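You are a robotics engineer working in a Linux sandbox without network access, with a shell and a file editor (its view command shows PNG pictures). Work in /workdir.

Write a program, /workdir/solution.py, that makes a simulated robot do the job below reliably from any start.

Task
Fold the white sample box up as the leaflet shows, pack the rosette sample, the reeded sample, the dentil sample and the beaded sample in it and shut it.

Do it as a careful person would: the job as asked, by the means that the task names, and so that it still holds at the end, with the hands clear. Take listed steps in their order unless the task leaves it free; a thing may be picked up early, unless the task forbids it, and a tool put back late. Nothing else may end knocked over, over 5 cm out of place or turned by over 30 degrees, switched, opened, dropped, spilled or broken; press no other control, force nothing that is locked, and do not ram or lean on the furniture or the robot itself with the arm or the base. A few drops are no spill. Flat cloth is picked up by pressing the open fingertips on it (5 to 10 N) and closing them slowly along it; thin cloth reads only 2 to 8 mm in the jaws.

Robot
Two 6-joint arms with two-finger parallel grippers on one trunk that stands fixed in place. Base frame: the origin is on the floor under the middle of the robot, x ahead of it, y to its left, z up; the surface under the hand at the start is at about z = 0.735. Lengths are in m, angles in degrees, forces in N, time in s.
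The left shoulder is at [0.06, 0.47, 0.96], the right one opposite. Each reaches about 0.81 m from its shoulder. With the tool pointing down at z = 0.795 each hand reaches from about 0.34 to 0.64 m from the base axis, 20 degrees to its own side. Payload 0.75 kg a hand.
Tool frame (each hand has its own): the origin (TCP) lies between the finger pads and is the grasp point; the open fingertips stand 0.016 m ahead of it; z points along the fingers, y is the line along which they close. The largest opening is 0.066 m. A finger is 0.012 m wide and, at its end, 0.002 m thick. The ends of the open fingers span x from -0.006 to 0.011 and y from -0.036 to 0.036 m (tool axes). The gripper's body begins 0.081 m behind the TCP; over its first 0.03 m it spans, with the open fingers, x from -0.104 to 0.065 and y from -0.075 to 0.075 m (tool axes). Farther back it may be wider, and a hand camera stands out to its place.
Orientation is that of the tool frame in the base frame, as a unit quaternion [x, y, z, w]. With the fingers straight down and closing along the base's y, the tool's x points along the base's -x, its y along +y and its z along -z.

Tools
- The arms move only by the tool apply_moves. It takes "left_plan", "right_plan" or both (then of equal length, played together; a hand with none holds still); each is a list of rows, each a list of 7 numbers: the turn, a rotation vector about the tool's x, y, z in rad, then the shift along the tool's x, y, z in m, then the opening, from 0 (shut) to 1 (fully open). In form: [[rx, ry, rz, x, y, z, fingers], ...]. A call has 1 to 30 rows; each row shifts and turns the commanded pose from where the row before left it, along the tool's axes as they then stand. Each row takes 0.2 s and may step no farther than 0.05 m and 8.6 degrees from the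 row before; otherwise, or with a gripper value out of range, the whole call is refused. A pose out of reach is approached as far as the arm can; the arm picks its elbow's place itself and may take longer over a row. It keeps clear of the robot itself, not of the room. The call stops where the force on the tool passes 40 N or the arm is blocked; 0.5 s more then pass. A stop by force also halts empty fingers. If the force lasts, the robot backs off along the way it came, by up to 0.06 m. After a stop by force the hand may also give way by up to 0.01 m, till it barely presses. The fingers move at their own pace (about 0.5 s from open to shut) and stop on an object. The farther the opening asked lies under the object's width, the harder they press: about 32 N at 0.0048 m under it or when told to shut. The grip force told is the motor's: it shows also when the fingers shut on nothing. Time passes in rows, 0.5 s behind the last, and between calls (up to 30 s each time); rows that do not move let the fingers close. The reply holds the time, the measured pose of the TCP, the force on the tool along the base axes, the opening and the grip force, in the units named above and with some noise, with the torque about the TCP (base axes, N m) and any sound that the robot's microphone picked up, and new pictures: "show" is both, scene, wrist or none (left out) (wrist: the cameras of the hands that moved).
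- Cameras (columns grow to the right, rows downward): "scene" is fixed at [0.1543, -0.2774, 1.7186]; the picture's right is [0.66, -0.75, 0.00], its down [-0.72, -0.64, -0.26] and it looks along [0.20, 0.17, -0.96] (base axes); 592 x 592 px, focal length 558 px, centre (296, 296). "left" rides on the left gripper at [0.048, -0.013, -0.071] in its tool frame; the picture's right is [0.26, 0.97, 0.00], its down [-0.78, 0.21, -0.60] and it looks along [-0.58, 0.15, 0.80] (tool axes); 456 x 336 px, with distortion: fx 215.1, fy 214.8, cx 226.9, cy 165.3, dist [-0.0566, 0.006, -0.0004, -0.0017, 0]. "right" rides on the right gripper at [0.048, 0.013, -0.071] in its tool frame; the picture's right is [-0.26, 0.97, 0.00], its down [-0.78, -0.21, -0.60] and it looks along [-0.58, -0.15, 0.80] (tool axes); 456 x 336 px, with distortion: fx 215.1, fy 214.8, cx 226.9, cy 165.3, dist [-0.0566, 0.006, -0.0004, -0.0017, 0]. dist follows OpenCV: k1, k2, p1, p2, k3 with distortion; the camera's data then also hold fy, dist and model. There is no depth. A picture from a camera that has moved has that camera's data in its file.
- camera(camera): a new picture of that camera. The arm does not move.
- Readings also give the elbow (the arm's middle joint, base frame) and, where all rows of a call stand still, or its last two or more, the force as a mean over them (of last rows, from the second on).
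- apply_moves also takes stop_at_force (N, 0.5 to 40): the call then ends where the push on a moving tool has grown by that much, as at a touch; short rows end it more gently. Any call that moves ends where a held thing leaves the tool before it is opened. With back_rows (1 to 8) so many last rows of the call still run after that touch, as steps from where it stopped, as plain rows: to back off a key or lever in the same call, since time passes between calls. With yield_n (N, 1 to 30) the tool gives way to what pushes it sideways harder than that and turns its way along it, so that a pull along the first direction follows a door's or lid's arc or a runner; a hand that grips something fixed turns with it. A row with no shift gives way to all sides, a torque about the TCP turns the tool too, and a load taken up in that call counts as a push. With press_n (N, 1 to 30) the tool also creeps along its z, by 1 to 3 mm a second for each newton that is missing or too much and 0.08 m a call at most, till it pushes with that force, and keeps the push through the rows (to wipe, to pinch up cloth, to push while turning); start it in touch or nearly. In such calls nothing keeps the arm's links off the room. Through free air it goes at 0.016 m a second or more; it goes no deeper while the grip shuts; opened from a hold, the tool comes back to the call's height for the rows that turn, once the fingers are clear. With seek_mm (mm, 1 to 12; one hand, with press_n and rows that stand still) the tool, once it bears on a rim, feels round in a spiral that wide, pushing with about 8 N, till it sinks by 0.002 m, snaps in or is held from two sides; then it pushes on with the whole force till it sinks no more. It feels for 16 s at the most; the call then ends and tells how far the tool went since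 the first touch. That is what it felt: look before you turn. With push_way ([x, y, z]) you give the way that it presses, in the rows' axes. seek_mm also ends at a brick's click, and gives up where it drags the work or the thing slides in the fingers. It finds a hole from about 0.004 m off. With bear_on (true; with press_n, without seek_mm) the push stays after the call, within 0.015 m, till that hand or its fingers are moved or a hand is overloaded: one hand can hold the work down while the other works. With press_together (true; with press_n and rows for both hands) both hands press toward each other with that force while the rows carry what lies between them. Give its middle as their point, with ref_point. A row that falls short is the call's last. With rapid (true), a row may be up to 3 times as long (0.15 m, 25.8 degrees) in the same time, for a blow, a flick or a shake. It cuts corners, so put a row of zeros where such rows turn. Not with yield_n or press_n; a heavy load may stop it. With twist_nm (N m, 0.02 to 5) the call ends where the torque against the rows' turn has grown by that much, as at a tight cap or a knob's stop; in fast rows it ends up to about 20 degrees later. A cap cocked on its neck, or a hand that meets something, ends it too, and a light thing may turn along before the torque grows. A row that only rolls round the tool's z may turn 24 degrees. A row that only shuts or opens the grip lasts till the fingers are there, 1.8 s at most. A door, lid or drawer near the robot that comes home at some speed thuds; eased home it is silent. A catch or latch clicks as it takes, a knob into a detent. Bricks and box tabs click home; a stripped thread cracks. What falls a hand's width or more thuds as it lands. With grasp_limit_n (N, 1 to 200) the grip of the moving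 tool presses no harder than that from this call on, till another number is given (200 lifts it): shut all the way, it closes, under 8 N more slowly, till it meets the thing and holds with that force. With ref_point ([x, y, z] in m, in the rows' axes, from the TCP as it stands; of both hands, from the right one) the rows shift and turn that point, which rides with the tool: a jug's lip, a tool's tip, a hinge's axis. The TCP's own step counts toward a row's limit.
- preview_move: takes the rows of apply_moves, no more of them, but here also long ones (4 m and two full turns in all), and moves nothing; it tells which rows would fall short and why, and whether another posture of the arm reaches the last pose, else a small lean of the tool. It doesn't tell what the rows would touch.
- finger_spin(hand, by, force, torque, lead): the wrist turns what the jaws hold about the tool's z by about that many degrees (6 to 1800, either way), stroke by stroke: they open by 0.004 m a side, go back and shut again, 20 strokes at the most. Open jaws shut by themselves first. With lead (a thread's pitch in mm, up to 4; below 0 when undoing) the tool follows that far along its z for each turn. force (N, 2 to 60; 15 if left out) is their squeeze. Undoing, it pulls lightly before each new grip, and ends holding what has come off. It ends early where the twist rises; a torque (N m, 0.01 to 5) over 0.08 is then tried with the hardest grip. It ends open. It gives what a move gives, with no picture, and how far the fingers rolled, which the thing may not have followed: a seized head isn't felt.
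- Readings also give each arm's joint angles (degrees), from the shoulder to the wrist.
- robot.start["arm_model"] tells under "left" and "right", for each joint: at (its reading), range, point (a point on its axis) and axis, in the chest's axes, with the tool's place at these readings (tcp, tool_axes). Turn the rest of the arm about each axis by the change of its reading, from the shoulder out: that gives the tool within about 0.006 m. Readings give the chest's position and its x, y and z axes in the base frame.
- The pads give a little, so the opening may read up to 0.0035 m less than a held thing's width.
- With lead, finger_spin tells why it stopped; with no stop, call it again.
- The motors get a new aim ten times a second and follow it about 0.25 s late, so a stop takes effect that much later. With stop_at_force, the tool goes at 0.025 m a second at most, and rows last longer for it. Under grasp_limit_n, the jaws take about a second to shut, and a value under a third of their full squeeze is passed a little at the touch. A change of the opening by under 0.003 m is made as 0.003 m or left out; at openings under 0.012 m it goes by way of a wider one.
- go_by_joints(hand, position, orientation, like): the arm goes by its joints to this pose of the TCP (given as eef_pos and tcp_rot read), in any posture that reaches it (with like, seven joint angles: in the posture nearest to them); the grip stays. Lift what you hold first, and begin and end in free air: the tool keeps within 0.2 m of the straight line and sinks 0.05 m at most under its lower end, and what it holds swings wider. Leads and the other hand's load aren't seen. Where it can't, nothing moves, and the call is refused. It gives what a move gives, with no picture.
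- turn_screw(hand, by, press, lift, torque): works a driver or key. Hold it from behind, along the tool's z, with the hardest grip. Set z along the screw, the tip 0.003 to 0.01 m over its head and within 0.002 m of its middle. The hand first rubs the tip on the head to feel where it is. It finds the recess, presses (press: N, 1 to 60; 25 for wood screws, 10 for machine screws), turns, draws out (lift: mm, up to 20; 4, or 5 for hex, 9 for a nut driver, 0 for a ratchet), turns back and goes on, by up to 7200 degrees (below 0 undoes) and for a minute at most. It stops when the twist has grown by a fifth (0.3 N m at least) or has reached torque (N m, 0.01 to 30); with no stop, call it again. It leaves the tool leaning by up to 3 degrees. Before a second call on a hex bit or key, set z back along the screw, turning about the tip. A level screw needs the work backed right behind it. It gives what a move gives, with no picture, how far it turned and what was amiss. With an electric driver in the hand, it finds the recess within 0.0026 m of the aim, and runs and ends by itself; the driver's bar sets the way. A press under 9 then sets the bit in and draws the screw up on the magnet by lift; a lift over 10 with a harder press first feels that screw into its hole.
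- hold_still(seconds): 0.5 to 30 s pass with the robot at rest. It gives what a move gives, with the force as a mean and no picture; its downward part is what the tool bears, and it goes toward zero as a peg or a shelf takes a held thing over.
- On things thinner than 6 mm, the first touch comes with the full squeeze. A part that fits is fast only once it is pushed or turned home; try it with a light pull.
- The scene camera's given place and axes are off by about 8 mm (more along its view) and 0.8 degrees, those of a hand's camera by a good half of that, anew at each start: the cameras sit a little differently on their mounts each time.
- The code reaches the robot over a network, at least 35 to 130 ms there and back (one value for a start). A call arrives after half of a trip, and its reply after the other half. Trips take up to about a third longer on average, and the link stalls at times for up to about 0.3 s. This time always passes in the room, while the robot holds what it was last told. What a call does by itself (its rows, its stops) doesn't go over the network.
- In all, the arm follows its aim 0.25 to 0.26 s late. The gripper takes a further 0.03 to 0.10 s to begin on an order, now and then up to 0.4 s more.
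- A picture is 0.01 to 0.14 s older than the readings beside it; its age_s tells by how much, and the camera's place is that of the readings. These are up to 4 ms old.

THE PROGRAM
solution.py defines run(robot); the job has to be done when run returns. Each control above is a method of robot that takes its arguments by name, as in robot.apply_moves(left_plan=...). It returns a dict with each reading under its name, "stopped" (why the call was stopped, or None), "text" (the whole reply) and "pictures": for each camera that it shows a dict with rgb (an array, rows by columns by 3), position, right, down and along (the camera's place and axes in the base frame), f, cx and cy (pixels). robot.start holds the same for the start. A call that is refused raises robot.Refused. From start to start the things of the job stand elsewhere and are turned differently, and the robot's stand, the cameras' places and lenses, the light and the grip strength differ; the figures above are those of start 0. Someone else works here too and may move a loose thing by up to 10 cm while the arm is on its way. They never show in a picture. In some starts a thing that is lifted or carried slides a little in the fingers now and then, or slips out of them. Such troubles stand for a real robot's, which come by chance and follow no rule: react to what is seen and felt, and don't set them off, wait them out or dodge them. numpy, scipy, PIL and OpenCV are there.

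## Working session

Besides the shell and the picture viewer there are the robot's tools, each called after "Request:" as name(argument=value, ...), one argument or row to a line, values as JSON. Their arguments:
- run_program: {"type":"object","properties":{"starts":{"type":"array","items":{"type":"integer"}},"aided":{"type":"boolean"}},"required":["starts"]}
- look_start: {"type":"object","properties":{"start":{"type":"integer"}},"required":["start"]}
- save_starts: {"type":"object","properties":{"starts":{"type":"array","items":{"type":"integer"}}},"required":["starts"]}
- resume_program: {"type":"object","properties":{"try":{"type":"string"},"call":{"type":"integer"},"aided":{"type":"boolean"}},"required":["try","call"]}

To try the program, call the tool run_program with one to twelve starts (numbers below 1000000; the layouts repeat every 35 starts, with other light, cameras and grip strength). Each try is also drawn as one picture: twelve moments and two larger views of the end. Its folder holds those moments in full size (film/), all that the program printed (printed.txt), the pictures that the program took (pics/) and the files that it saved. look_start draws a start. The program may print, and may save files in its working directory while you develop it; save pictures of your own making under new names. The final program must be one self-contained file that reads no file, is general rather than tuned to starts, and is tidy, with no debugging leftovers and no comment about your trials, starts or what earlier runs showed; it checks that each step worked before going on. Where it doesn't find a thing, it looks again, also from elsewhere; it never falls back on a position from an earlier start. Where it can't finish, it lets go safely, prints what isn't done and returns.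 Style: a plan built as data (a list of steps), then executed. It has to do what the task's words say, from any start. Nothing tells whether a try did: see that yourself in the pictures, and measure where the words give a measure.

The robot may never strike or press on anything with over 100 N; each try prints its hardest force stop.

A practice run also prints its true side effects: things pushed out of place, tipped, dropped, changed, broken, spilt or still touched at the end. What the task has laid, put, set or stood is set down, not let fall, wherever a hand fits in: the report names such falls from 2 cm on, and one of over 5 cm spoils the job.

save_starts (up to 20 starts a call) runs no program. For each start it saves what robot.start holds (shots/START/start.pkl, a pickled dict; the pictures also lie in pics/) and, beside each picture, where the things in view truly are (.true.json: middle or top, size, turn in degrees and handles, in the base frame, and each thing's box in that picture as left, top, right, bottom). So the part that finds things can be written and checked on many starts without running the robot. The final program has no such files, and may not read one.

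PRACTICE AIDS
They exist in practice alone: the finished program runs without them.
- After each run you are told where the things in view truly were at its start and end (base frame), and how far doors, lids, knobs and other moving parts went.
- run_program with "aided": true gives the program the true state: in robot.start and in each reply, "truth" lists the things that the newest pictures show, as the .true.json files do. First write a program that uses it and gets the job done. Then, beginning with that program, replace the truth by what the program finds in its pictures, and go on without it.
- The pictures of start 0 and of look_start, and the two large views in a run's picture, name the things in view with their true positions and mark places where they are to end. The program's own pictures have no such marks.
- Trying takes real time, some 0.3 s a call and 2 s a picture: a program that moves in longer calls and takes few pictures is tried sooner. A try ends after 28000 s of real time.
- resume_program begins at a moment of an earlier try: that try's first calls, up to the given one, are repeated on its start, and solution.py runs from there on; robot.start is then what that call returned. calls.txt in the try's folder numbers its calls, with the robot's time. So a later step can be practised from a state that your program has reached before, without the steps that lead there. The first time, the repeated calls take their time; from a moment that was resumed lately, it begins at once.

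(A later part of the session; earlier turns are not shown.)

```bash
cd /workdir; cat src/e_job.py
```

```text
# ------------------------------------------------------------------------------ looking, moving

# Where the box stands for each part of the work: x, y, yaw.
FOR_LEFT_SIDE = (0.318, 0.04, -90.0)
FOR_SIDES = (0.318, -0.03, -90.0)
FOR_FRONT = (0.355, -0.01, 0.0)
FOR_LID = (0.35, -0.06, 0.0)
ASIDE = (0.42, -0.43)               # where the tray waits meanwhile

CAMERA, GAZE = np.array([0.048, 0.0, -0.071]), np.array([-0.37, 0.0, 0.929])     # in the tool's axes
HAND_CORNERS = np.array([(x, y * side, z) for side in (1, -1) for x, y, z in (
    (0, 0.036, 0.016), (0, 0.075, -0.081), (-0.104, 0.025, -0.085), (-0.104, 0.025, -0.135), (0.065, 0.03, -0.06))])
Hold = namedtuple("Hold", "u v force lean bracket", defaults=(22, 0))


def stance(point, axes, distance):
    """The way from which a hand's camera sees a point clear of the fingers."""
    return Way(point + axes @ (FINGERTIP - CAMERA - GAZE * distance), axes, WIDEST)


def in_free_air(way):
    """Whether the whole hand stays above the robot's own platform and short of the leaflet."""
    x, _, z = (way.tcp + HAND_CORNERS @ way.axes.T).T
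    return z.min() > TABLE + 0.115 and x.min() > 0.17 and x.max() < 0.61


class Bench:
    """What the robot knows of the things on the table, and how it looks at them and shifts them."""

    def __init__(self, robot):
        self.rig = Rig(robot)
        self.left, self.right = self.rig.left, self.rig.right
        self.eyes = [None, self.left, self.right]       # whose camera to search with next; None is the fixed one
        self.box, self.hold, self.calibration = Box(), None, None
        self.loose = {}             # the hinges being worked on, and between which angles each may stand
        self.locked = set()         # the hinges that can no longer move
        self.tray = self.tray_home = None
        self.lost = {}              # the pose in which each sample has left the jaws
        self.patterns = {}          # what each sample's top looks like

    @property
    def headroom(self):
        """Height over the table at which the fingers pass over the box."""
        return 0.21 if self.box["back wall"] > 10 and self.box["lid"] < 75 else 0.11

    def park(self):
        for hand in sorted((self.left, self.right), key=lambda hand: hand.pressing):
            hand.park(self.headroom)

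    def scene(self):
        return View(self.rig.robot.camera(camera="scene")["pictures"]["scene"])

    def picture(self, hand, way=None):
        if way:
            hand.travel(way, self.headroom)
        self.rig.wait(0.5)
        return View(self.rig.robot.camera(camera=hand.side)["pictures"][hand.side], hand)

    def view_of(self, hand, point, distance=0.33, lean=24, sides=(50, 90)):
        """A picture of a point, taken from the hand's own side."""
        ways = [stance(point, tool(90, lean + more, toward * hand.sign), distance)
                for more in (0, 8, 17, 28) for toward in sides]
        return self.picture(hand, max(ways, key=lambda way: min(3, hand.margin([way]))))

    def calibrate(self, count):
        """Take pictures of the flat blank from postures of all sorts, and fit the arms to them."""
        calibration, earlier = self.calibration, len(self.calibration.shots)
        calibration.begin(self.box)
        for hand in (self.left, self.right):
            self.park()
            if sum(calibration.add(self.picture(hand, way)) for way in self.postures(hand, count)) < count // 2:
                raise Trouble("the blank is not where it seemed to be")
        self.park()
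        if np.percentile(calibration.solve()[earlier:], 80) > 40:
            raise Trouble("the pictures of the blank don't agree")
        self.box = Box(*calibration.poses[-1])

    def postures(self, hand, count):
        """Ways to look at the blank that differ as much as they can, in a short round."""
        ways = [stance(self.box.at(0, v), tool(jaw, lean, toward * hand.sign), distance)
                for jaw in range(0, 360, 45) for v, distance in ((-0.03, 0.25), (0.14, 0.25), (0.06, 0.42))
                for lean, toward in ((0, 0), (35, 90), (52, 70), (45, 120), (30, 0), (30, 180), (25, -70))]
        ways = [way for way in ways if in_free_air(way) and way.point[1] * -hand.sign < 0.2 and hand.margin([way]) > 6]
        if len(ways) < 3:
            raise Trouble("the blank is out of the hand's sight")
        joints = np.array([hand.posture(way) for way in ways]) * [3, 3, 2, 1.5, 1.5, 0.8]
        gaps = np.linalg.norm(joints[:, None] - joints, axis=2)
        chosen = [gaps.sum(axis=1).argmin()]
        while len(chosen) < min(count, len(ways)):
            chosen.append(gaps[chosen].min(axis=0).argmax())
        tour = [chosen.pop(0)]
        while chosen:
            tour.append(chosen.pop(gaps[tour[-1], chosen].argmin()))
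        return [ways[i] for i in tour]

    def find_box(self):
        """Search the whole table for the box, with one camera after the other."""
        self.park()
        anywhere = self.box.placed((0.40, 0.08, 0))
        for _ in range(3):
            hand = self.eyes.pop(0)
            self.eyes.append(hand)
            view = self.view_of(hand, anywhere.at(0, 0.1 * hand.sign), 0.45) if hand else self.scene()
            self.park()
            box = search_box(view, anywhere, (0.3, 180), (0.015, 6))[0]
            fit = fit_box([view], box, camera_slack=(0.005, 0.01), reach=14)
            if fit.matched * fit.agreement > 110:
                self.box = fit.box
                return
        raise Trouble("the box is not to be seen")

    def read_box(self, views):
        """Fit the box to pictures. Given two of them, all angles of the loose hinges are tried."""
        loose = list(self.loose.items()) if len(views) > 1 else []

        def fitted(box):
            box = fit_box(views, box).box
            if len(loose) > 1:
                box = scan_hinges(views, box, dict(loose[:2]), 8)
            for hinge in loose:
                box = scan_hinges(views, box, dict([hinge]), 3)
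            return fit_box(views, box, sorted({*box.angles, *dict(loose)} - self.locked), reach=6)

        fit = fitted(self.box)
        if fit.matched < 100 or fit.agreement < 0.8:
            moved = search_box(views[0], self.box, (0.14, 40), (0.01, 5))[0]
            fit = max(fit, fitted(moved), key=lambda fit: fit.matched * fit.agreement)
        return fit

    def look(self, hand, v=0.05, z=0.0, twice=False):
        """Bring the box's pose and angles up to date from above it; look from elsewhere if need be."""
        for shift, distance in ((0, 0.33), (0.06, 0.42), (-0.05, 0.36)):
            before, views = self.box, []
            for aside, lean in ((-0.04, 16), (0.02, 40)):
                point = before.at(0, v + shift, z) + [0, aside * hand.sign, 0]
                views.append(self.view_of(hand, point, distance, lean))
                if len(views) > twice:
                    fit = self.read_box(views)
                    if fit.agreement > 0.85:
                        break
            if fit.matched >= 60 and fit.agreement >= 0.65:
                self.box = fit.box
                if np.linalg.norm(fit.box.at(0, v) - before.at(0, v)) < 0.05:
                    return self.box
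        self.find_box()
        raise Trouble("the box is not where it was")

    def stage(self, station, worker, hold=None):
        """Have the box at a station, with the other hand holding it down or out of the way."""
        helper = self.rig.other(worker)
        if hold and hold == self.hold and helper.pressing:
            return
        if hold:
            self.park()
        else:
            helper.park(self.headroom)
        for _ in range(12):
            off = self.look(helper if hold else worker).pose - station
            if np.abs(off[:2]).max() < (0.035 if self.box["lid"] > 30 else 0.014) and abs(wrap(off[2])) < 7:
                break
            self.park()
            (self.carry if max(self.box["left side"], self.box["right side"]) > 75 else self.slide)(station)
            self.park()
        else:
            raise Trouble("the box can't be brought to its place")
        if hold:
            toward = 90 * helper.sign
            helper.press(self.box.at(hold.u, hold.v, CARD), tool(90 + hold.bracket, hold.lean, toward), hold.force)
            self.hold = hold

    @staticmethod
    def drag(hand, start, end, axes):
        hand.press(start, axes, 6)
        hand.move(Way(end, axes, force=-UP * 6), stride=0.012)
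        hand.lift()

    def slide(self, station):
        """Slide the flat blank under one fingertip, or turn it under two, which it follows only in part."""
        middle, goal = (box.at(0, 0.058, CARD) for box in (self.box, Box(*station)))
        turn = wrap(station[2] - self.box.yaw)
        if abs(turn) < 6 or np.linalg.norm(goal - middle) > 0.05:
            hand = self.left if middle[1] > -0.03 else self.right
            self.drag(hand, middle, goal, tool(90, 20, 110 * hand.sign))
            turn = 0
        else:
            turn = np.clip(turn, -45, 45)
            self.twist(middle, goal, turn * 1.4)
        yaw = self.box.yaw + turn
        self.box = self.box.placed((*(goal - 0.058 * heading(yaw + 90))[:2], yaw))

    def twist(self, middle, goal, sweep):
        """Move two fingertips round a middle that goes to a goal. They push ahead too, so as not to dig in."""
        times, paths = steps(0, 1, max(abs(sweep) / 5, np.linalg.norm(goal - middle) / 0.008)), []
        for hand in (self.left, self.right):
            axes = tool(90, 20, 110 * hand.sign)
            points = [middle + (goal - middle) * t + hand.sign * 0.085 * heading(90 + sweep * (t - 0.5))
                      for t in (0, *times)]
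            paths.append([Way(end, axes, force=2.5 * (end - start) / np.linalg.norm(end - start) - 5 * UP, rows=1)
                          for start, end in zip(points, points[1:])])
            hand.press(points[0], axes, 5)
        with suppress(Trouble):
            self.rig.together(*paths)
        self.left.lift()
        self.right.lift()

    def carry(self, station):
        """Take the box by a standing side and slide it over the table."""
        change = np.append(station[:2] - self.box.pose[:2], wrap(station[2] - self.box.yaw))
        times = steps(0, 1, max(3, abs(change[2]) / 5, np.linalg.norm(change[:2]) / 0.007))
        boxes = [self.box.placed(self.box.pose + change * [min(1, t / 0.6), min(1, t / 0.6), t]) for t in (0, *times)]
        options = [(hand, [Way(box.at(sign * 0.0925, v, 0.028), tool(box.yaw + jaw), rows=1) for box in boxes])
                   for hand in (self.right, self.left) for sign, side in SIDES.items()
                   for v in (0, -0.03, 0.03) for jaw in (0, 180) if self.box[f"{side} side"] > 75]
        hand, path = max(options, key=lambda option: self.ease(*option))
        self.grip(hand, path[0], 0.03, 0.035, 10)
        hand.move(*path[1:])
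        hand.settle(0.0015)
        self.box = boxes[-1]
        self.let_go(hand, path[-1], 0.016, 0.04)

    @staticmethod
    def ease(hand, path):
        """How well a low path keeps off the joints' limits and the robot's own platform."""
        return min(15, hand.margin(path[::3] + path[-1:]), 600 * (min(way.point[0] for way in path) - 0.248))

    def grip(self, hand, way, opening, back, force, width=CARD):
        """Come along the fingers to a way and shut them on what is there."""
        ready = replace(way, opening=opening, rows=0)
        hand.travel(ready.backed(back), self.headroom, grasp_limit_n=force)
        hand.move(ready, stride=0.011, free=True)
        hand.settle(0.0015)
        hand.move(replace(way, rows=1))
        if hand.reading("finger_force") < 3:
            self.rig.wait(1)
        self.check_grip(hand, width)

    @staticmethod
    def check_grip(hand, width=CARD):
        if not max(0.0008, width - 0.005) < hand.opening < width + 0.004:
            raise Slipped(f"the jaws read {hand.opening * 1000:.0f} mm in place of {width * 1000:.0f}")

    @staticmethod
    def let_go(hand, way, opening, back):
        hand.extra = np.zeros(6)
        hand.move(replace(way, opening=opening, squeeze=False, rows=2), pardons=2)
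        hand.move(way.backed(back, opening=opening, squeeze=False, rows=3))

    def look_for_tray(self):
        if self.tray is None:
            self.tray = find_tray(self.scene(), (0.42, -0.2), 0.22)[0]
        for distance, span in ((0.33, 0.15), (0.45, 0.28), (0.33, 0.15)):
            view = self.view_of(self.right, np.append(self.tray[:2], TABLE), distance)
            pose, score = find_tray(view, self.tray, span)
            if score > 0.5:
                near, self.tray = np.linalg.norm(pose[:2] - self.tray[:2]) < 0.06, pose
                if near:
                    return pose
        self.tray = None
        raise Trouble("the tray is not to be seen")

    def move_tray(self, goal):
        """Draw the tray along with a fingertip set in its middle."""
        for _ in range(3):
            pose = self.look_for_tray()
            if np.linalg.norm(pose[:2] - goal[:2]) < 0.015:
                return
            self.tray = np.append(goal[:2], pose[2])
            self.drag(self.right, *(np.append(end[:2], TABLE + TRAY_FLOOR) for end in (pose, goal)), tool(120))
        raise Trouble("the tray doesn't follow the finger")
```

```bash
cd /workdir; cat src/f_fold.py
```

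```text
# -------------------------------------------------------------------------------------- the job

BEHIND_FRONT = Hold(-0.008, 0.028, 14, lean=42, bracket=180)
LOCKED = {**{hinge: 90 for hinge in PANELS if hinge.endswith(("side", "ear", "front wall"))}, "inner wall": 180}
OVER_LID = (0.07, 0.06)             # the point (v, z) to look at while the lid stands open
SPAN = 0.036                        # the opening of the jaws that tuck the flap in


def on_lid(wall, lid, along, off=0.0):
    """Point (v, z) so far along the lid from its hinge and so far off its middle plane, inward."""
    return (np.array([BACK, CARD / 2]) + (LID - BACK) * arrow(wall)
            + along * arrow(wall + lid) + off * arrow(wall + lid + 90))


def on_flap(wall, lid, flap, along, off=0.0):
    total = wall + lid + flap
    return on_lid(wall, lid, FLAP - LID) + along * arrow(total) + off * arrow(total + 90)


def on_inner_wall(wall, curl, along, off=0.0):
    """Point (v, z) so far along the inner wall and so far off its middle plane, outward."""
    front = 180 - wall
    return (np.array([FRONT, CARD / 2]) + (FRONT - FOLD) * arrow(front)
            + (FOLD - INNER) * arrow(front - share_of_top(curl))
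            + along * arrow(front - curl) + off * arrow(front - curl + 90))


def between(keys, count):
    """Even steps from each row of keys to the next; count tells how many for a pair."""
    keys = np.array(keys, float)
    return [[start + (end - start) * t for t in steps(0, 1, count(start, end))] for start, end in zip(keys, keys[1:])]


class Job(Bench):
    """The steps of the job. Each looks first, does what is left to do and checks it."""

    def survey(self):
        self.calibration = Calibration([self.left, self.right])
        self.left.start()
        self.right.start()
        self.find_box()
        self.calibrate(6)

    def clear_bench(self):
        self.left.park()
        if self.tray_home is None:
            self.tray_home = self.look_for_tray()
        self.move_tray(ASIDE)

    def lay_blank(self):
        self.stage(FOR_LEFT_SIDE, self.left)
        self.calibrate(6)

    def pinch_up(self, hand, hinge, edge, outward, width):
        """Start a flat panel's fold: one finger stands behind its crease, the other lifts its edge."""
        azimuth = self.box.yaw + outward
        out, inner = heading(azimuth), -outer_finger(azimuth)
        wide = width + 0.014
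        level = np.degrees(0.0021 / wide)
        way = Way(self.box.at(*edge, CARD) - out * (width + 0.008), leaning(azimuth, level), wide, inner)
        hand.travel(way.shifted(UP * 0.03), grasp_limit_n=14)
        hand.move(way.shifted(UP * 0.005), stride=0.008, free=True)
        hand.settle(0.001)
        hand.move(replace(way, rows=3), replace(way, force=-UP * 4, rows=2))
        way = way.shifted(out * 0.006, opening=width + 0.002, force=-UP * 4, rows=4)
        hand.move(way)
        way = replace(way, force=-UP * 10, rows=2)
        hand.move(way)
        way = replace(way, squeeze=True, rows=4)
        hand.move(way)
        with suppress(Trouble):
            hand.move(*(replace(way, axes=leaning(azimuth, lean), rows=1) for lean in steps(level, -42, 18)))
            hand.order = hand.opening / WIDEST
            hand.move(replace(way, axes=leaning(azimuth, -42), opening=hand.opening + 0.004,
                              force=np.zeros(3), squeeze=False, rows=2))
        hand.order = hand.opening / WIDEST
        free = hand.aimed()
        hand.move(free.shifted(UP * 0.004, rows=2),
                  free.shifted(UP * 0.04 - out * 0.01, axes=leaning(azimuth, -28), rows=4))
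        self.box = self.box.folded({hinge: 18})

    def start_fold(self, station, hand, hinge, edge, outward, width):
        """Pinch a panel up till its edge stands high enough for a finger to get under it."""
        self.stage(station, hand)
        for _ in range(4):
            if self.look(hand, edge[1] * 0.6, twice=True)[hinge] > 9:
                return
            self.pinch_up(hand, hinge, edge, outward, width)
        raise Trouble(f"the {hinge} stays flat")

    def start_side(self, sign):
        station, hand = (FOR_SIDES, self.right) if sign > 0 else (FOR_LEFT_SIDE, self.left)
        self.start_fold(station, hand, f"{SIDES[sign]} side", (sign * 0.139, 0), 90 - 90 * sign, 0.048)

    @staticmethod
    def sweep(hand, crease, outward, top, seconds):
        """Get a finger under a started panel and sweep it well past its place, since card springs back."""
        out, toward = heading(outward), 90 * hand.sign

        def way(angle, radius=0.038, push=0.0):
            radial, normal = (arrow(a) @ [out, UP] for a in (angle, angle + 90))
            return Way(crease + radial * radius - normal * CARD / 2, leaning(toward, 44), 0.02, outer_finger(toward),
                       normal * push, 1)

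        hand.approach(way(0, 0.06).shifted(UP * 0.008, rows=0), 0.026)
        hand.move(way(0, 0.04).shifted(UP * 0.0055, rows=4))
        hand.move(*(way(angle, push=2.5) for angle in np.linspace(16, top, top // 6 + 1)))
        hand.settle(0.0015)
        hand.rig.wait(seconds)
        hand.extra = np.zeros(6)
        hand.move(*(way(angle) for angle in steps(top, top / 2, 7)), replace(way(top / 2, 0.068), rows=3))

    def fold_side(self, sign):
        hand, hinge = self.right if sign > 0 else self.left, f"{SIDES[sign]} side"
        self.stage(FOR_SIDES, hand, Hold(0, 0, 9))
        box = self.look(hand, 0)
        self.box = box.folded({hinge: 86, **{f"{SIDES[sign]} {end} ear": -10 for end in ("front", "back")}})
        self.sweep(hand, box.at(sign * SIDE, 0, CARD / 2), box.yaw + 90 - 90 * sign, 144, 12)
        self.expect(hinge, 78, hand, 0)

    def expect(self, hinge, least, *viewpoint):
        angle = self.look(*viewpoint, twice=True)[hinge]
        if angle < least:
            raise Trouble(f"the {hinge} stands at {angle:.0f} degrees")

    def roll_panel(self, hand, way, start, top, force, back=0.04, seconds=12):
        """Take a free panel by its faces, swing it round its crease, hold it there and ease it back."""
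        self.grip(hand, way(start), 0.04, back, force)
        hand.move(*(way(angle) for angle in steps(start, top, (top - start) / 6.3)))
        self.check_grip(hand)
        self.rig.wait(seconds)
        hand.move(*(way(angle) for angle in steps(top, 0.6 * top, 8)))
        self.check_grip(hand)
        self.let_go(hand, way(0.6 * top), 0.016, back + 0.005)

    def fold_ear(self, sign, end):
        hand, hinge = self.left if end > 0 else self.right, f"{SIDES[sign]} {'back' if end > 0 else 'front'} ear"
        self.stage(FOR_FRONT, hand, Hold(0, -0.145 if end > 0 else 0.15, 8))
        box = self.look(hand, 0.07 * end)
        self.box = box.folded({hinge: 45})

        def way(angle, jaw):
            azimuth = box.yaw + end * (90 + sign * angle)
            return Way(box.at(sign * SIDE, end * EAR, 0.031) + heading(azimuth) * 0.036, tool(azimuth + jaw), rows=1)

        jaw = max((90, -90),
                  key=lambda jaw: min(20, hand.margin([way(angle, jaw) for angle in range(-10, 147, 12)])) - jaw / 90)
        self.roll_panel(hand, lambda angle: way(angle, jaw), box[hinge], 146, 8, 0.035)
        self.box = box.folded({hinge: 87})

    def start_front(self):
        self.start_fold(FOR_FRONT, self.right, "inner wall", (0, -0.170), -90, 0.045)

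    def break_front(self):
        """Loosen the creases along the front wall's top; stiff, they would push the ears in and not bend."""
        hand = self.right
        self.stage(FOR_FRONT, hand, Hold(0, -0.084, 12, lean=35))
        box = self.look(hand, -0.05)
        self.sweep(hand, box.at(0, FOLD - 0.005, 0.004), box.yaw - 90, 120, 8)
        self.box = box.folded({"inner wall": 68})
        self.expect("inner wall", 45, hand, -0.05)

    def lift_front(self):
        """Take the inner wall and stand the front wall up by it; that sinks half way back."""
        hand, top = self.right, 86
        self.stage(FOR_FRONT, hand, BEHIND_FRONT)
        box = self.look(hand, -0.05, twice=True)
        start = box["front wall"]
        if start > 38:
            return

        def way(wall):
            curl = min(box["inner wall"], 106 - wall)
            return Way(box.at(0.036, *on_inner_wall(wall, curl, 0.024)),
                       leaning(box.yaw - 90, 90 - wall - curl), rows=1)

        self.roll_panel(hand, way, start, top, 12)
        self.box = box.folded({"front wall": 50, "inner wall": 48})
        self.expect("front wall", 32, hand, -0.05)

    def roll_front(self):
        """One finger rolls the inner wall over the ears while the other pushes the front wall upright."""
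        hand, u = self.right, 0.05
        self.stage(FOR_FRONT, hand, BEHIND_FRONT)
        box = self.box
        toward = box.yaw - 90
        outer = outer_finger(toward)

        def way(wall, curl, push=2):
            points = 180 - wall - curl
            tip = on_inner_wall(wall, curl, 0.03, CARD / 2) - 0.002 * arrow(60) * np.clip(points / 90, 0, 1)
            span = tip - [FRONT, CARD / 2] - 0.024 * arrow(180 - wall) - CARD / 2 * arrow(270 - wall)
            lean = np.clip(np.degrees(np.arctan2(span[1], span[0])), 0, 60)
            return Way(box.at(u, *tip), leaning(toward, lean), min(np.linalg.norm(span), 0.056), -outer,
                       box.way(0, *arrow(points - 90)) * push, 1)

        keys = [(45, 35), (60, 90), (88, 105), (90, 135), (90, 160)]
        if box["front wall"] < 80:
            self.rig.clicks = 0
        hand.travel(way(*keys[0], 0), grasp_limit_n=30)
        hand.settle(0.002)
        for part in between(keys, lambda start, end: 12):
            hand.move(*(way(*key) for key in part), pardons=2)
        self.box = box.folded({"front wall": 90, "inner wall": 180, "left front ear": 90, "right front ear": 90})
        astride = Way(box.at(u, FRONT - CARD / 2, 0.022), leaning(toward, 0), 0.026, outer, rows=2)
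        hand.move(astride, pardons=2, grasp_limit_n=200)
        low = astride.shifted(-UP * 0.013, force=-UP * 3, rows=5)
        hand.move(low, pardons=2)
        hand.move(replace(low, opening=0.018, force=np.zeros(3), rows=2),
                  replace(low, opening=0.0095, force=np.zeros(3), squeeze=True, rows=4), pardons=2)
        self.rig.wait(3)
        self.check_grip(hand, 0.0095)

    def press_tabs(self, top):
        """Bear down on the inner wall and let it play in the right hand's jaws till its tabs drop in."""
        holding = replace(self.right.aimed(), force=-UP * 2, rows=1)
        for shift in (0, 0.003, -0.003):
            self.left.press(top + self.box.way(0, shift), tool(135, 27), 14)
            for opening in (0, 0.0097, 0):
                self.right.move(replace(holding, opening=opening), pardons=2, grasp_limit_n=4)
                self.rig.wait(4)
                if self.rig.clicks:
                    return

    def lock_front(self):
        """While the right hand keeps the double wall together, the left presses its tabs into the base."""
        left, right = self.left, self.right
        right.unstrain()
        right.move(replace(right.aimed(), force=-UP * 2, rows=2), pardons=2)
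        top = right.fingertip() + self.box.way(-0.104, 0.0015)
        try:
            self.press_tabs(np.append(top[:2], TABLE + 0.053))
            right.move(replace(right.aimed(), opening=0.03, rows=2), pardons=2)
            left.move(replace(left.aimed(), force=-UP * 16, rows=3))
            self.rig.wait(6)
        finally:
            left.park()
            self.let_go(right, right.aimed(), 0.06, 0.09)
        if not self.rig.clicks:
            raise Trouble("the tabs don't click home")
        self.expect("front wall", 80, right, -0.02)
        self.box, self.locked = self.box.folded(LOCKED), set(LOCKED)

    def start_flap(self):
        self.start_fold(FOR_LID, self.left, "lid flap", (0, 0.290), 90, 0.038)

    def under_lid(self, tip, lean, push, wall_and_lid):
        """Shut fingers that push the lid from behind, at a point (v, z)."""
        return Way(self.box.at(0, *tip), leaning(self.box.yaw + 90, lean), rows=1,
                   force=self.box.way(0, *arrow(wall_and_lid + 90)) * push)

    def raise_back(self):
        """Get under the flap and lift the lid till the back wall is upright; it sinks half way back."""
        hand = self.left
        self.stage(FOR_LID, hand, Hold(0, -0.01, 10))
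        box = self.look(hand, 0.15)

        def way(wall, lid, flap, lean, depth, push=1.5):
            tip = on_flap(wall, lid, flap, 0.038, -0.0035) - depth * arrow(max(wall + lid + flap, 108 - lean))
            return self.under_lid(np.maximum(tip, [0, 0.004]), lean, push, wall + lid)

        hand.approach(replace(self.under_lid((0.302, 0.007), 45, 0, 0), rows=0), 0.027, grasp_limit_n=30)
        hand.move(replace(self.under_lid((0.285, 0.004), 45, 0, 0), rows=4))
        keys = [(0, 0, 18, 45, 0.006), (2, 2, 22, 45, 0.014), (8, 5, 24, 55, 0.024), (20, 7, 24, 62, 0.026),
                (50, 8, 22, 62, 0.024), (88, 9, 22, 55, 0.022)]
        self.box = box.folded({"back wall": 43, "lid flap": 22})
        for part in between(keys, lambda start, end: max(5, (end - start)[:2].sum() / 2)):
            hand.move(*(way(*key) for key in part))
        self.rig.wait(10)
        hand.move(*(way(*key, push=0) for key in between([keys[-1], (35, 0, 18, 62, 0.02)], lambda *_: 16)[0]))
        hand.move(hand.aimed().backed(0.05))
        self.expect("back wall", 30, hand, *OVER_LID)

    def look_at_lid(self):
        return self.look(self.left, *OVER_LID, twice=True)

    def fold_wing(self, sign):
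        hand, hinge = self.left, f"{SIDES[sign]} lid wing"
        self.stage(FOR_LID, hand, Hold(0, -0.01, 10))
        for top in (162, 166, None):
            box = self.look_at_lid()
            if box[hinge] > 85:
                return
            if not top:
                raise Trouble(f"the {hinge} stands at {box[hinge]:.0f} degrees")
            slope = box["back wall"] + box["lid"]
            along, inward, outward = box.way(0, *arrow(slope)), box.way(0, *arrow(slope + 90)), box.way(sign, 0)
            crease = box.at(sign * WING, *on_lid(box["back wall"], box["lid"], 0.221 - LID))

            def way(angle, jaw):
                radial, normal = (arrow(a) @ [outward, inward] for a in (angle, angle + 90))
                fingers = -(arrow(8) @ [along, radial])
                axes = np.column_stack([np.cross(normal * jaw, fingers), normal * jaw, fingers])
                return Way(crease + radial * 0.037, axes, rows=1)

            jaw = max((1, -1), key=lambda jaw: hand.margin([way(angle, jaw) for angle in range(0, top + 1, 11)]))
            self.roll_panel(hand, lambda angle: way(angle, jaw), box[hinge], top, 30)
            self.box = box.folded({hinge: 88})

    def fold_flap(self):
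        """The flap is left short of square, so that it will press on the front wall and hold the lid."""
        hand = self.left
        self.stage(FOR_LID, hand, Hold(0, -0.01, 10))
        for top in (101, 104, None):
            box = self.look_at_lid()
            start = box["lid flap"]
            if start > 52:
                return
            if not top:
                raise Trouble(f"the lid flap stands at {start:.0f} degrees")

            def way(flap):
                wall = box["back wall"] - 10 * np.clip((flap - start) / (top - start), 0, 1)
                return Way(box.at(0, *on_flap(wall, box["lid"], flap, 0.024)),
                           leaning(box.yaw + 90, 90 - wall - box["lid"] - flap), rows=1)

            self.roll_panel(hand, way, start, top, 10, seconds=8)
            self.box = box.folded({"lid flap": 59, "back wall": box["back wall"] - 7})

    def close_view(self, pose, distance=0.23):
        return self.view_of(self.right, np.append(pose[:2], TABLE), distance, 22, (0, 25, 50, 90))

    def look_for_sample(self, name):
        """Find a sample where the hand last had it, on the tray or near it."""
        if name in self.lost:
            for distance in (0.23, 0.28):
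                view = self.close_view(self.lost[name], distance)
                pose, score = find_relief(view, self.patterns[name], self.lost[name])
                if score > 0.5 and self.box.surrounds(np.append(pose[:2], TABLE)):
                    return pose
        tray, box = np.append(self.tray[:2], TABLE), self.box.at(0, 0)
        places = [(tray, 0.3, 0.2), (tray, 0.42, 0.2), ((tray + box) / 2, 0.4, 0.2), (box - [0, 0.12, 0], 0.36, 0.2)]
        if name in self.lost:
            places.insert(0, (np.append(self.lost[name][:2], TABLE), 0.26, 0.04))
        for point, distance, span in places:
            pose, score = find_sample(self.view_of(self.right, point, distance, 22), name, point, span)
            if score > 0.45 and not self.box.surrounds(np.append(pose[:2], TABLE)):
                view = self.close_view(pose)
                pose, score = find_sample(view, name, pose, 0.03)
                if score > 0.55:
                    self.patterns[name] = relief(view, pose, (SAMPLES[name].size[:2] * 400).astype(int))
                    return pose
        raise Trouble(f"the {name} sample is not to be seen")

    def pack(self, name):
        """Carry a sample to its slot, low and never over another one. One that has slipped is taken up anew."""
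        hand, kind = self.right, SAMPLES[name]
        self.stage(FOR_LID, hand)
        box, width, pose = self.box, kind.size[1], self.look_for_sample(name)
        slot = Way(box.at(*kind.slot, CARD + 0.004), tool(box.yaw + 180))
        point = np.append(pose[:2], TABLE + TRAY_FLOOR + 0.004)
        inside = box.surrounds(point)
        jaw = box.yaw + 180 if inside else 135
        way = Way(point, tool(jaw if kind.rounded else jaw + wrap(2 * (pose[2] + 90 - jaw)) / 2))
        self.grip(hand, way, width + (0.012 if inside else 0.02), 0.06 if inside else 0.035, 20, width)
        try:
            if inside:
                hand.move(way.shifted(UP * 0.012))
            else:
                near = slot.shifted(box.way(0, -0.14 - kind.slot[1], 0.027))
                hand.move(way.shifted(UP * 0.026), near, stride=0.03, free=True)
                self.check_grip(hand, width)
                hand.move(near.shifted(UP * 0.035), slot.shifted(UP * 0.062), free=True)
            hand.move(slot.shifted(UP * 0.012), stride=0.012, free=True)
            hand.settle(0.0025)
            hand.move(replace(slot, rows=6), replace(slot, force=-UP * 2, rows=2))
            self.check_grip(hand, width)
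        finally:
            turn = rotvec(hand.pose(hand.joints())[1] @ way.axes.T)[2]
            self.lost[name] = np.append(hand.fingertip()[:2], pose[2] + np.degrees(turn))
        self.let_go(hand, slot, width + 0.008, 0.065)
        if np.linalg.norm(self.look(hand).at(*kind.slot) - box.at(*kind.slot)) > 0.012:
            raise Trouble("the box has been moved from under the sample")

    def behind_lid(self, wall, lid, off=0.0):
        """One finger on the lid; as that comes down, the other one opens out to stand behind the back wall."""
        total = wall + lid
        lean = np.interp(total, [25, 50, 100, 125, 150], [66, 62, 52, 39, 38])
        tip = on_lid(wall, lid, 0.05, -CARD / 2 - off) + 0.002 * arrow(-lean) * np.clip((170 - total) / 80, 0, 1)
        behind = on_lid(wall, lid, 0)[0] + np.interp(total, [145, 151], [0.010, 0.002])
        opening = max(0, min((behind - tip[0]) / arrow(lean)[0], (total - 108) * 0.003))
        return replace(self.under_lid(tip, lean, 2, total), opening=opening, finger=-outer_finger(self.box.yaw + 90))

    def lower_lid(self):
        """Push the back wall upright by the lid, and the lid two thirds down."""
        hand, wall, lid = self.left, self.box["back wall"] - 3, self.box["lid"]

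        def scoop(wall, lid, lean):
            tip = on_lid(wall, lid, 0.135, -0.0035) - 0.02 * arrow(max(wall + lid, 108 - lean))
            return self.under_lid(tip, lean, 1.5, wall + lid)

        low = wall + lid < 55
        first = replace(scoop(wall, lid, 60) if low else self.behind_lid(wall, lid, 0.006), force=np.zeros(3), rows=0)
        hand.travel(first.shifted(self.box.way(0, 0.06)), self.headroom, grasp_limit_n=200)
        hand.move(first, stride=0.012, free=True)
        hand.settle(0.002)
        if low:
            keys = between([(wall, lid, 60), (55, lid + 3, 62)], lambda start, end: (end - start)[0] / 2)[0]
            hand.move(*(scoop(*key) for key in keys), replace(self.behind_lid(55, lid + 3), rows=6))
            wall, lid = 55, lid + 3
        upright = lid + (89 - wall) * 0.3
        keys = [(wall, lid), ((wall + 89) / 2, lid + 2), (89, upright), (89, max(62, upright + 2))]
        for part in between(keys, lambda start, end: (end - start).sum() / 2.5):
            hand.move(*(self.behind_lid(*key) for key in part), pardons=2)

    def over_front(self, height, push=0.0):
        """One finger over the front wall and the other one level with it over the lid."""
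        toward = self.box.yaw - 90
        return Way(self.box.at(0, FRONT + 0.002, 0.05 + height), leaning(toward, 0), SPAN, outer_finger(toward),
                   -UP * push)

    def tuck_flap(self):
        """One finger keeps the lid's edge down while the other one folds the flap and leads it into the box."""
        hand, box = self.right, self.box
        toward = box.yaw - 90

        def astride(lid, flap):
            tip = on_flap(90, lid, flap, 0.024, -CARD / 2)
            depth = (tip - on_lid(90, lid, 0, -CARD / 2)) @ arrow(180 + lid)
            return Way(box.at(0, *tip), leaning(toward, np.degrees(np.arcsin(depth / SPAN)) + lid - 90), SPAN,
                       outer_finger(toward), box.way(0, *arrow(lid - 90)) * np.interp(flap, [55, 90], [0, 3]), 1)

        over = astride(67, 42).shifted(box.way(0, *arrow(67)) * 0.045, rows=0)
        hand.move(hand.aimed().backed(0.06), over.shifted(box.way(0, -0.08)), over, free=True)
        hand.settle(0.002)
        hand.move(replace(astride(67, 42), rows=10))
        hand.settle(0.0015)
        for part in between([(67, 42), (68, 103), (78, 100)], lambda start, end: 14):
            hand.move(*(astride(*key) for key in part), pardons=2)
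        hand.move(replace(self.over_front(0.024), rows=8), pardons=2)

    def press_lid(self):
        """Press the lid down till the other finger meets the front wall, and hold it while its creases set."""
        hand = self.right
        hand.settle(0.002)
        hand.move(replace(self.over_front(0, 3), rows=14), pardons=2)
        self.rig.wait(12)
        gap = hand.fingertip()[2] - self.over_front(0).point[2]
        hand.move(replace(self.over_front(0.04), rows=4), pardons=2)
        if gap > 0.007:
            raise Trouble("the lid doesn't go right down")

    def shut(self):
        """The right hand keeps the box from sliding while the left one lowers the lid; then they swap parts."""
        left, right = self.left, self.right
        right.park(self.headroom)
        if self.look_at_lid().is_shut:
            left.park()
            right.travel(self.over_front(0.028))
            self.press_lid()
        else:
            self.stage(FOR_LID, left)
            left.park(self.headroom)
            stop = Way(self.box.at(0, FRONT - 0.004, 0.035), leaning(self.box.yaw - 90, 45))
            right.travel(stop.backed(0.01))
            right.settle(0.002)
            right.move(replace(stop, rows=3))
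            self.lower_lid()
            self.tuck_flap()
            self.press_lid()
            right.park()
            left.move(left.aimed().backed(0.04), pardons=2)
        self.park()
        self.box = self.box.folded({"back wall": 88, "lid": 92, "lid flap": 88})
        self.check_shut()

    def check_shut(self):
        self.park()
        self.rig.wait(5)
        box = self.look(self.left if self.box.y > 0.03 else self.right, 0.02, 0.05, twice=True)
        if not box.is_shut:
            self.box = box.folded({"lid flap": 52})
            raise Trouble("the lid has sprung open")

    def push_box_away(self):
        """Push the shut box along by its front till the tray's place is free."""
        hand = self.right
        self.left.park()
        for _ in range(3):
            box = self.look(hand, 0, 0.04)
            way = self.tray_home[1] + 0.16 - box.at(0, FRONT)[1]
            if way < 0.01:
                return self.check_shut()
            start = Way(box.at(0, FRONT - 0.026, 0.02), tool(box.yaw + 180, 35, box.yaw - 90), WIDEST)
            hand.approach(start)
            hand.move(start.shifted(box.way(0, way + 0.02)), stride=0.01)
            self.box = box.placed(box.pose + box.way(0, way))
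        raise Trouble("the box is in the tray's way")

    def return_tray(self):
        self.left.park()
        self.move_tray(self.tray_home)

    def recover(self):
        """Open on whatever is held, draw back along the fingers and park."""
        for hand in sorted((self.left, self.right), key=lambda hand: hand.pressing):
            with suppress(Trouble, self.rig.robot.Refused):
                if not hand.parked and not hand.pressing and 0.0008 < hand.opening < WIDEST - 0.002:
                    self.let_go(hand, hand.aimed(), min(WIDEST, hand.opening + 0.012), 0.02)
            with suppress(Trouble, self.rig.robot.Refused):
                if hand.unsure and hand.fingertip()[2] > TABLE + self.headroom + 0.04:
                    hand.start()
                hand.park(self.headroom)


# A step names the hinges that it leaves in doubt, and how many steps to go back if it fails.
Step = namedtuple("Step", "name action arguments loose back", defaults=((), {}, 0))
TRIES = 3
ROLL = {"front wall": (0, 96), "inner wall": (0, 180)}
COVER = {"back wall": (0, 90), "lid flap": (-24, 96)}
SHUT = {"back wall": (0, 96), "lid": (0, 96)}

PLAN = [
    Step("find the blank and calibrate the arms", Job.survey),
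    Step("draw the tray aside", Job.clear_bench),
    Step("lay the blank between the arms", Job.lay_blank, back=2),
    *(Step(f"start the {SIDES[sign]} side", Job.start_side, (sign,), {f"{SIDES[sign]} side": (0, 96)})
      for sign in (-1, 1)),
    *(Step(f"fold up the {SIDES[sign]} side", Job.fold_side, (sign,), {f"{SIDES[sign]} side": (0, 96)})
      for sign in (-1, 1)),
    *(Step(f"fold in the {SIDES[sign]} {name} ear", Job.fold_ear, (sign, end), {f"{SIDES[sign]} {name} ear": (-24, 24)})
      for name, end in (("front", -1), ("back", 1)) for sign in (1, -1)),
    Step("start the front wall", Job.start_front, loose={"inner wall": (0, 96)}),
    Step("loosen the front wall's creases", Job.break_front, loose={"inner wall": (0, 96)}, back=1),
    Step("stand the front wall up", Job.lift_front, loose=ROLL),
    Step("roll the front wall over", Job.roll_front, loose=ROLL, back=1),
    Step("lock the front wall's tabs", Job.lock_front, loose=ROLL, back=2),
    Step("get at the lid's edge", Job.start_flap, loose=COVER),
    Step("raise the back wall", Job.raise_back, loose=COVER, back=1),
    *(Step(f"fold the {SIDES[sign]} wing", Job.fold_wing, (sign,), {**COVER, f"{SIDES[sign]} lid wing": (0, 105)})
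      for sign in (1, -1)),
    Step("fold the lid's flap", Job.fold_flap, loose=COVER),
    *(Step(f"pack the {name} sample", Job.pack, (name,)) for name in SAMPLES),
    Step("shut the box", Job.shut, loose=SHUT),
    Step("make room for the tray", Job.push_box_away, loose=SHUT, back=1),
    Step("put the tray back", Job.return_tray),
]


def attempt(job, step):
    job.loose = step.loose
    try:
        step.action(job, *step.arguments)
        return True
    except (Trouble, ValueError, job.rig.robot.Refused) as trouble:
        print(f"{step.name}: {trouble}")
        job.recover()
        return False


def run(robot):
    job, number, failures = Job(robot), 0, Counter()
    while number < len(PLAN) and failures[number] < TRIES:
        if attempt(job, PLAN[number]):
            number += 1
        else:
            failures[number] += 1
            number -= PLAN[number].back if failures[number] < TRIES else 0
    job.recover()
    if number < len(PLAN):
        print("Not done:", "; ".join(step.name for step in PLAN[number:]))
    else:
        print("The box is folded, packed and shut.")
```

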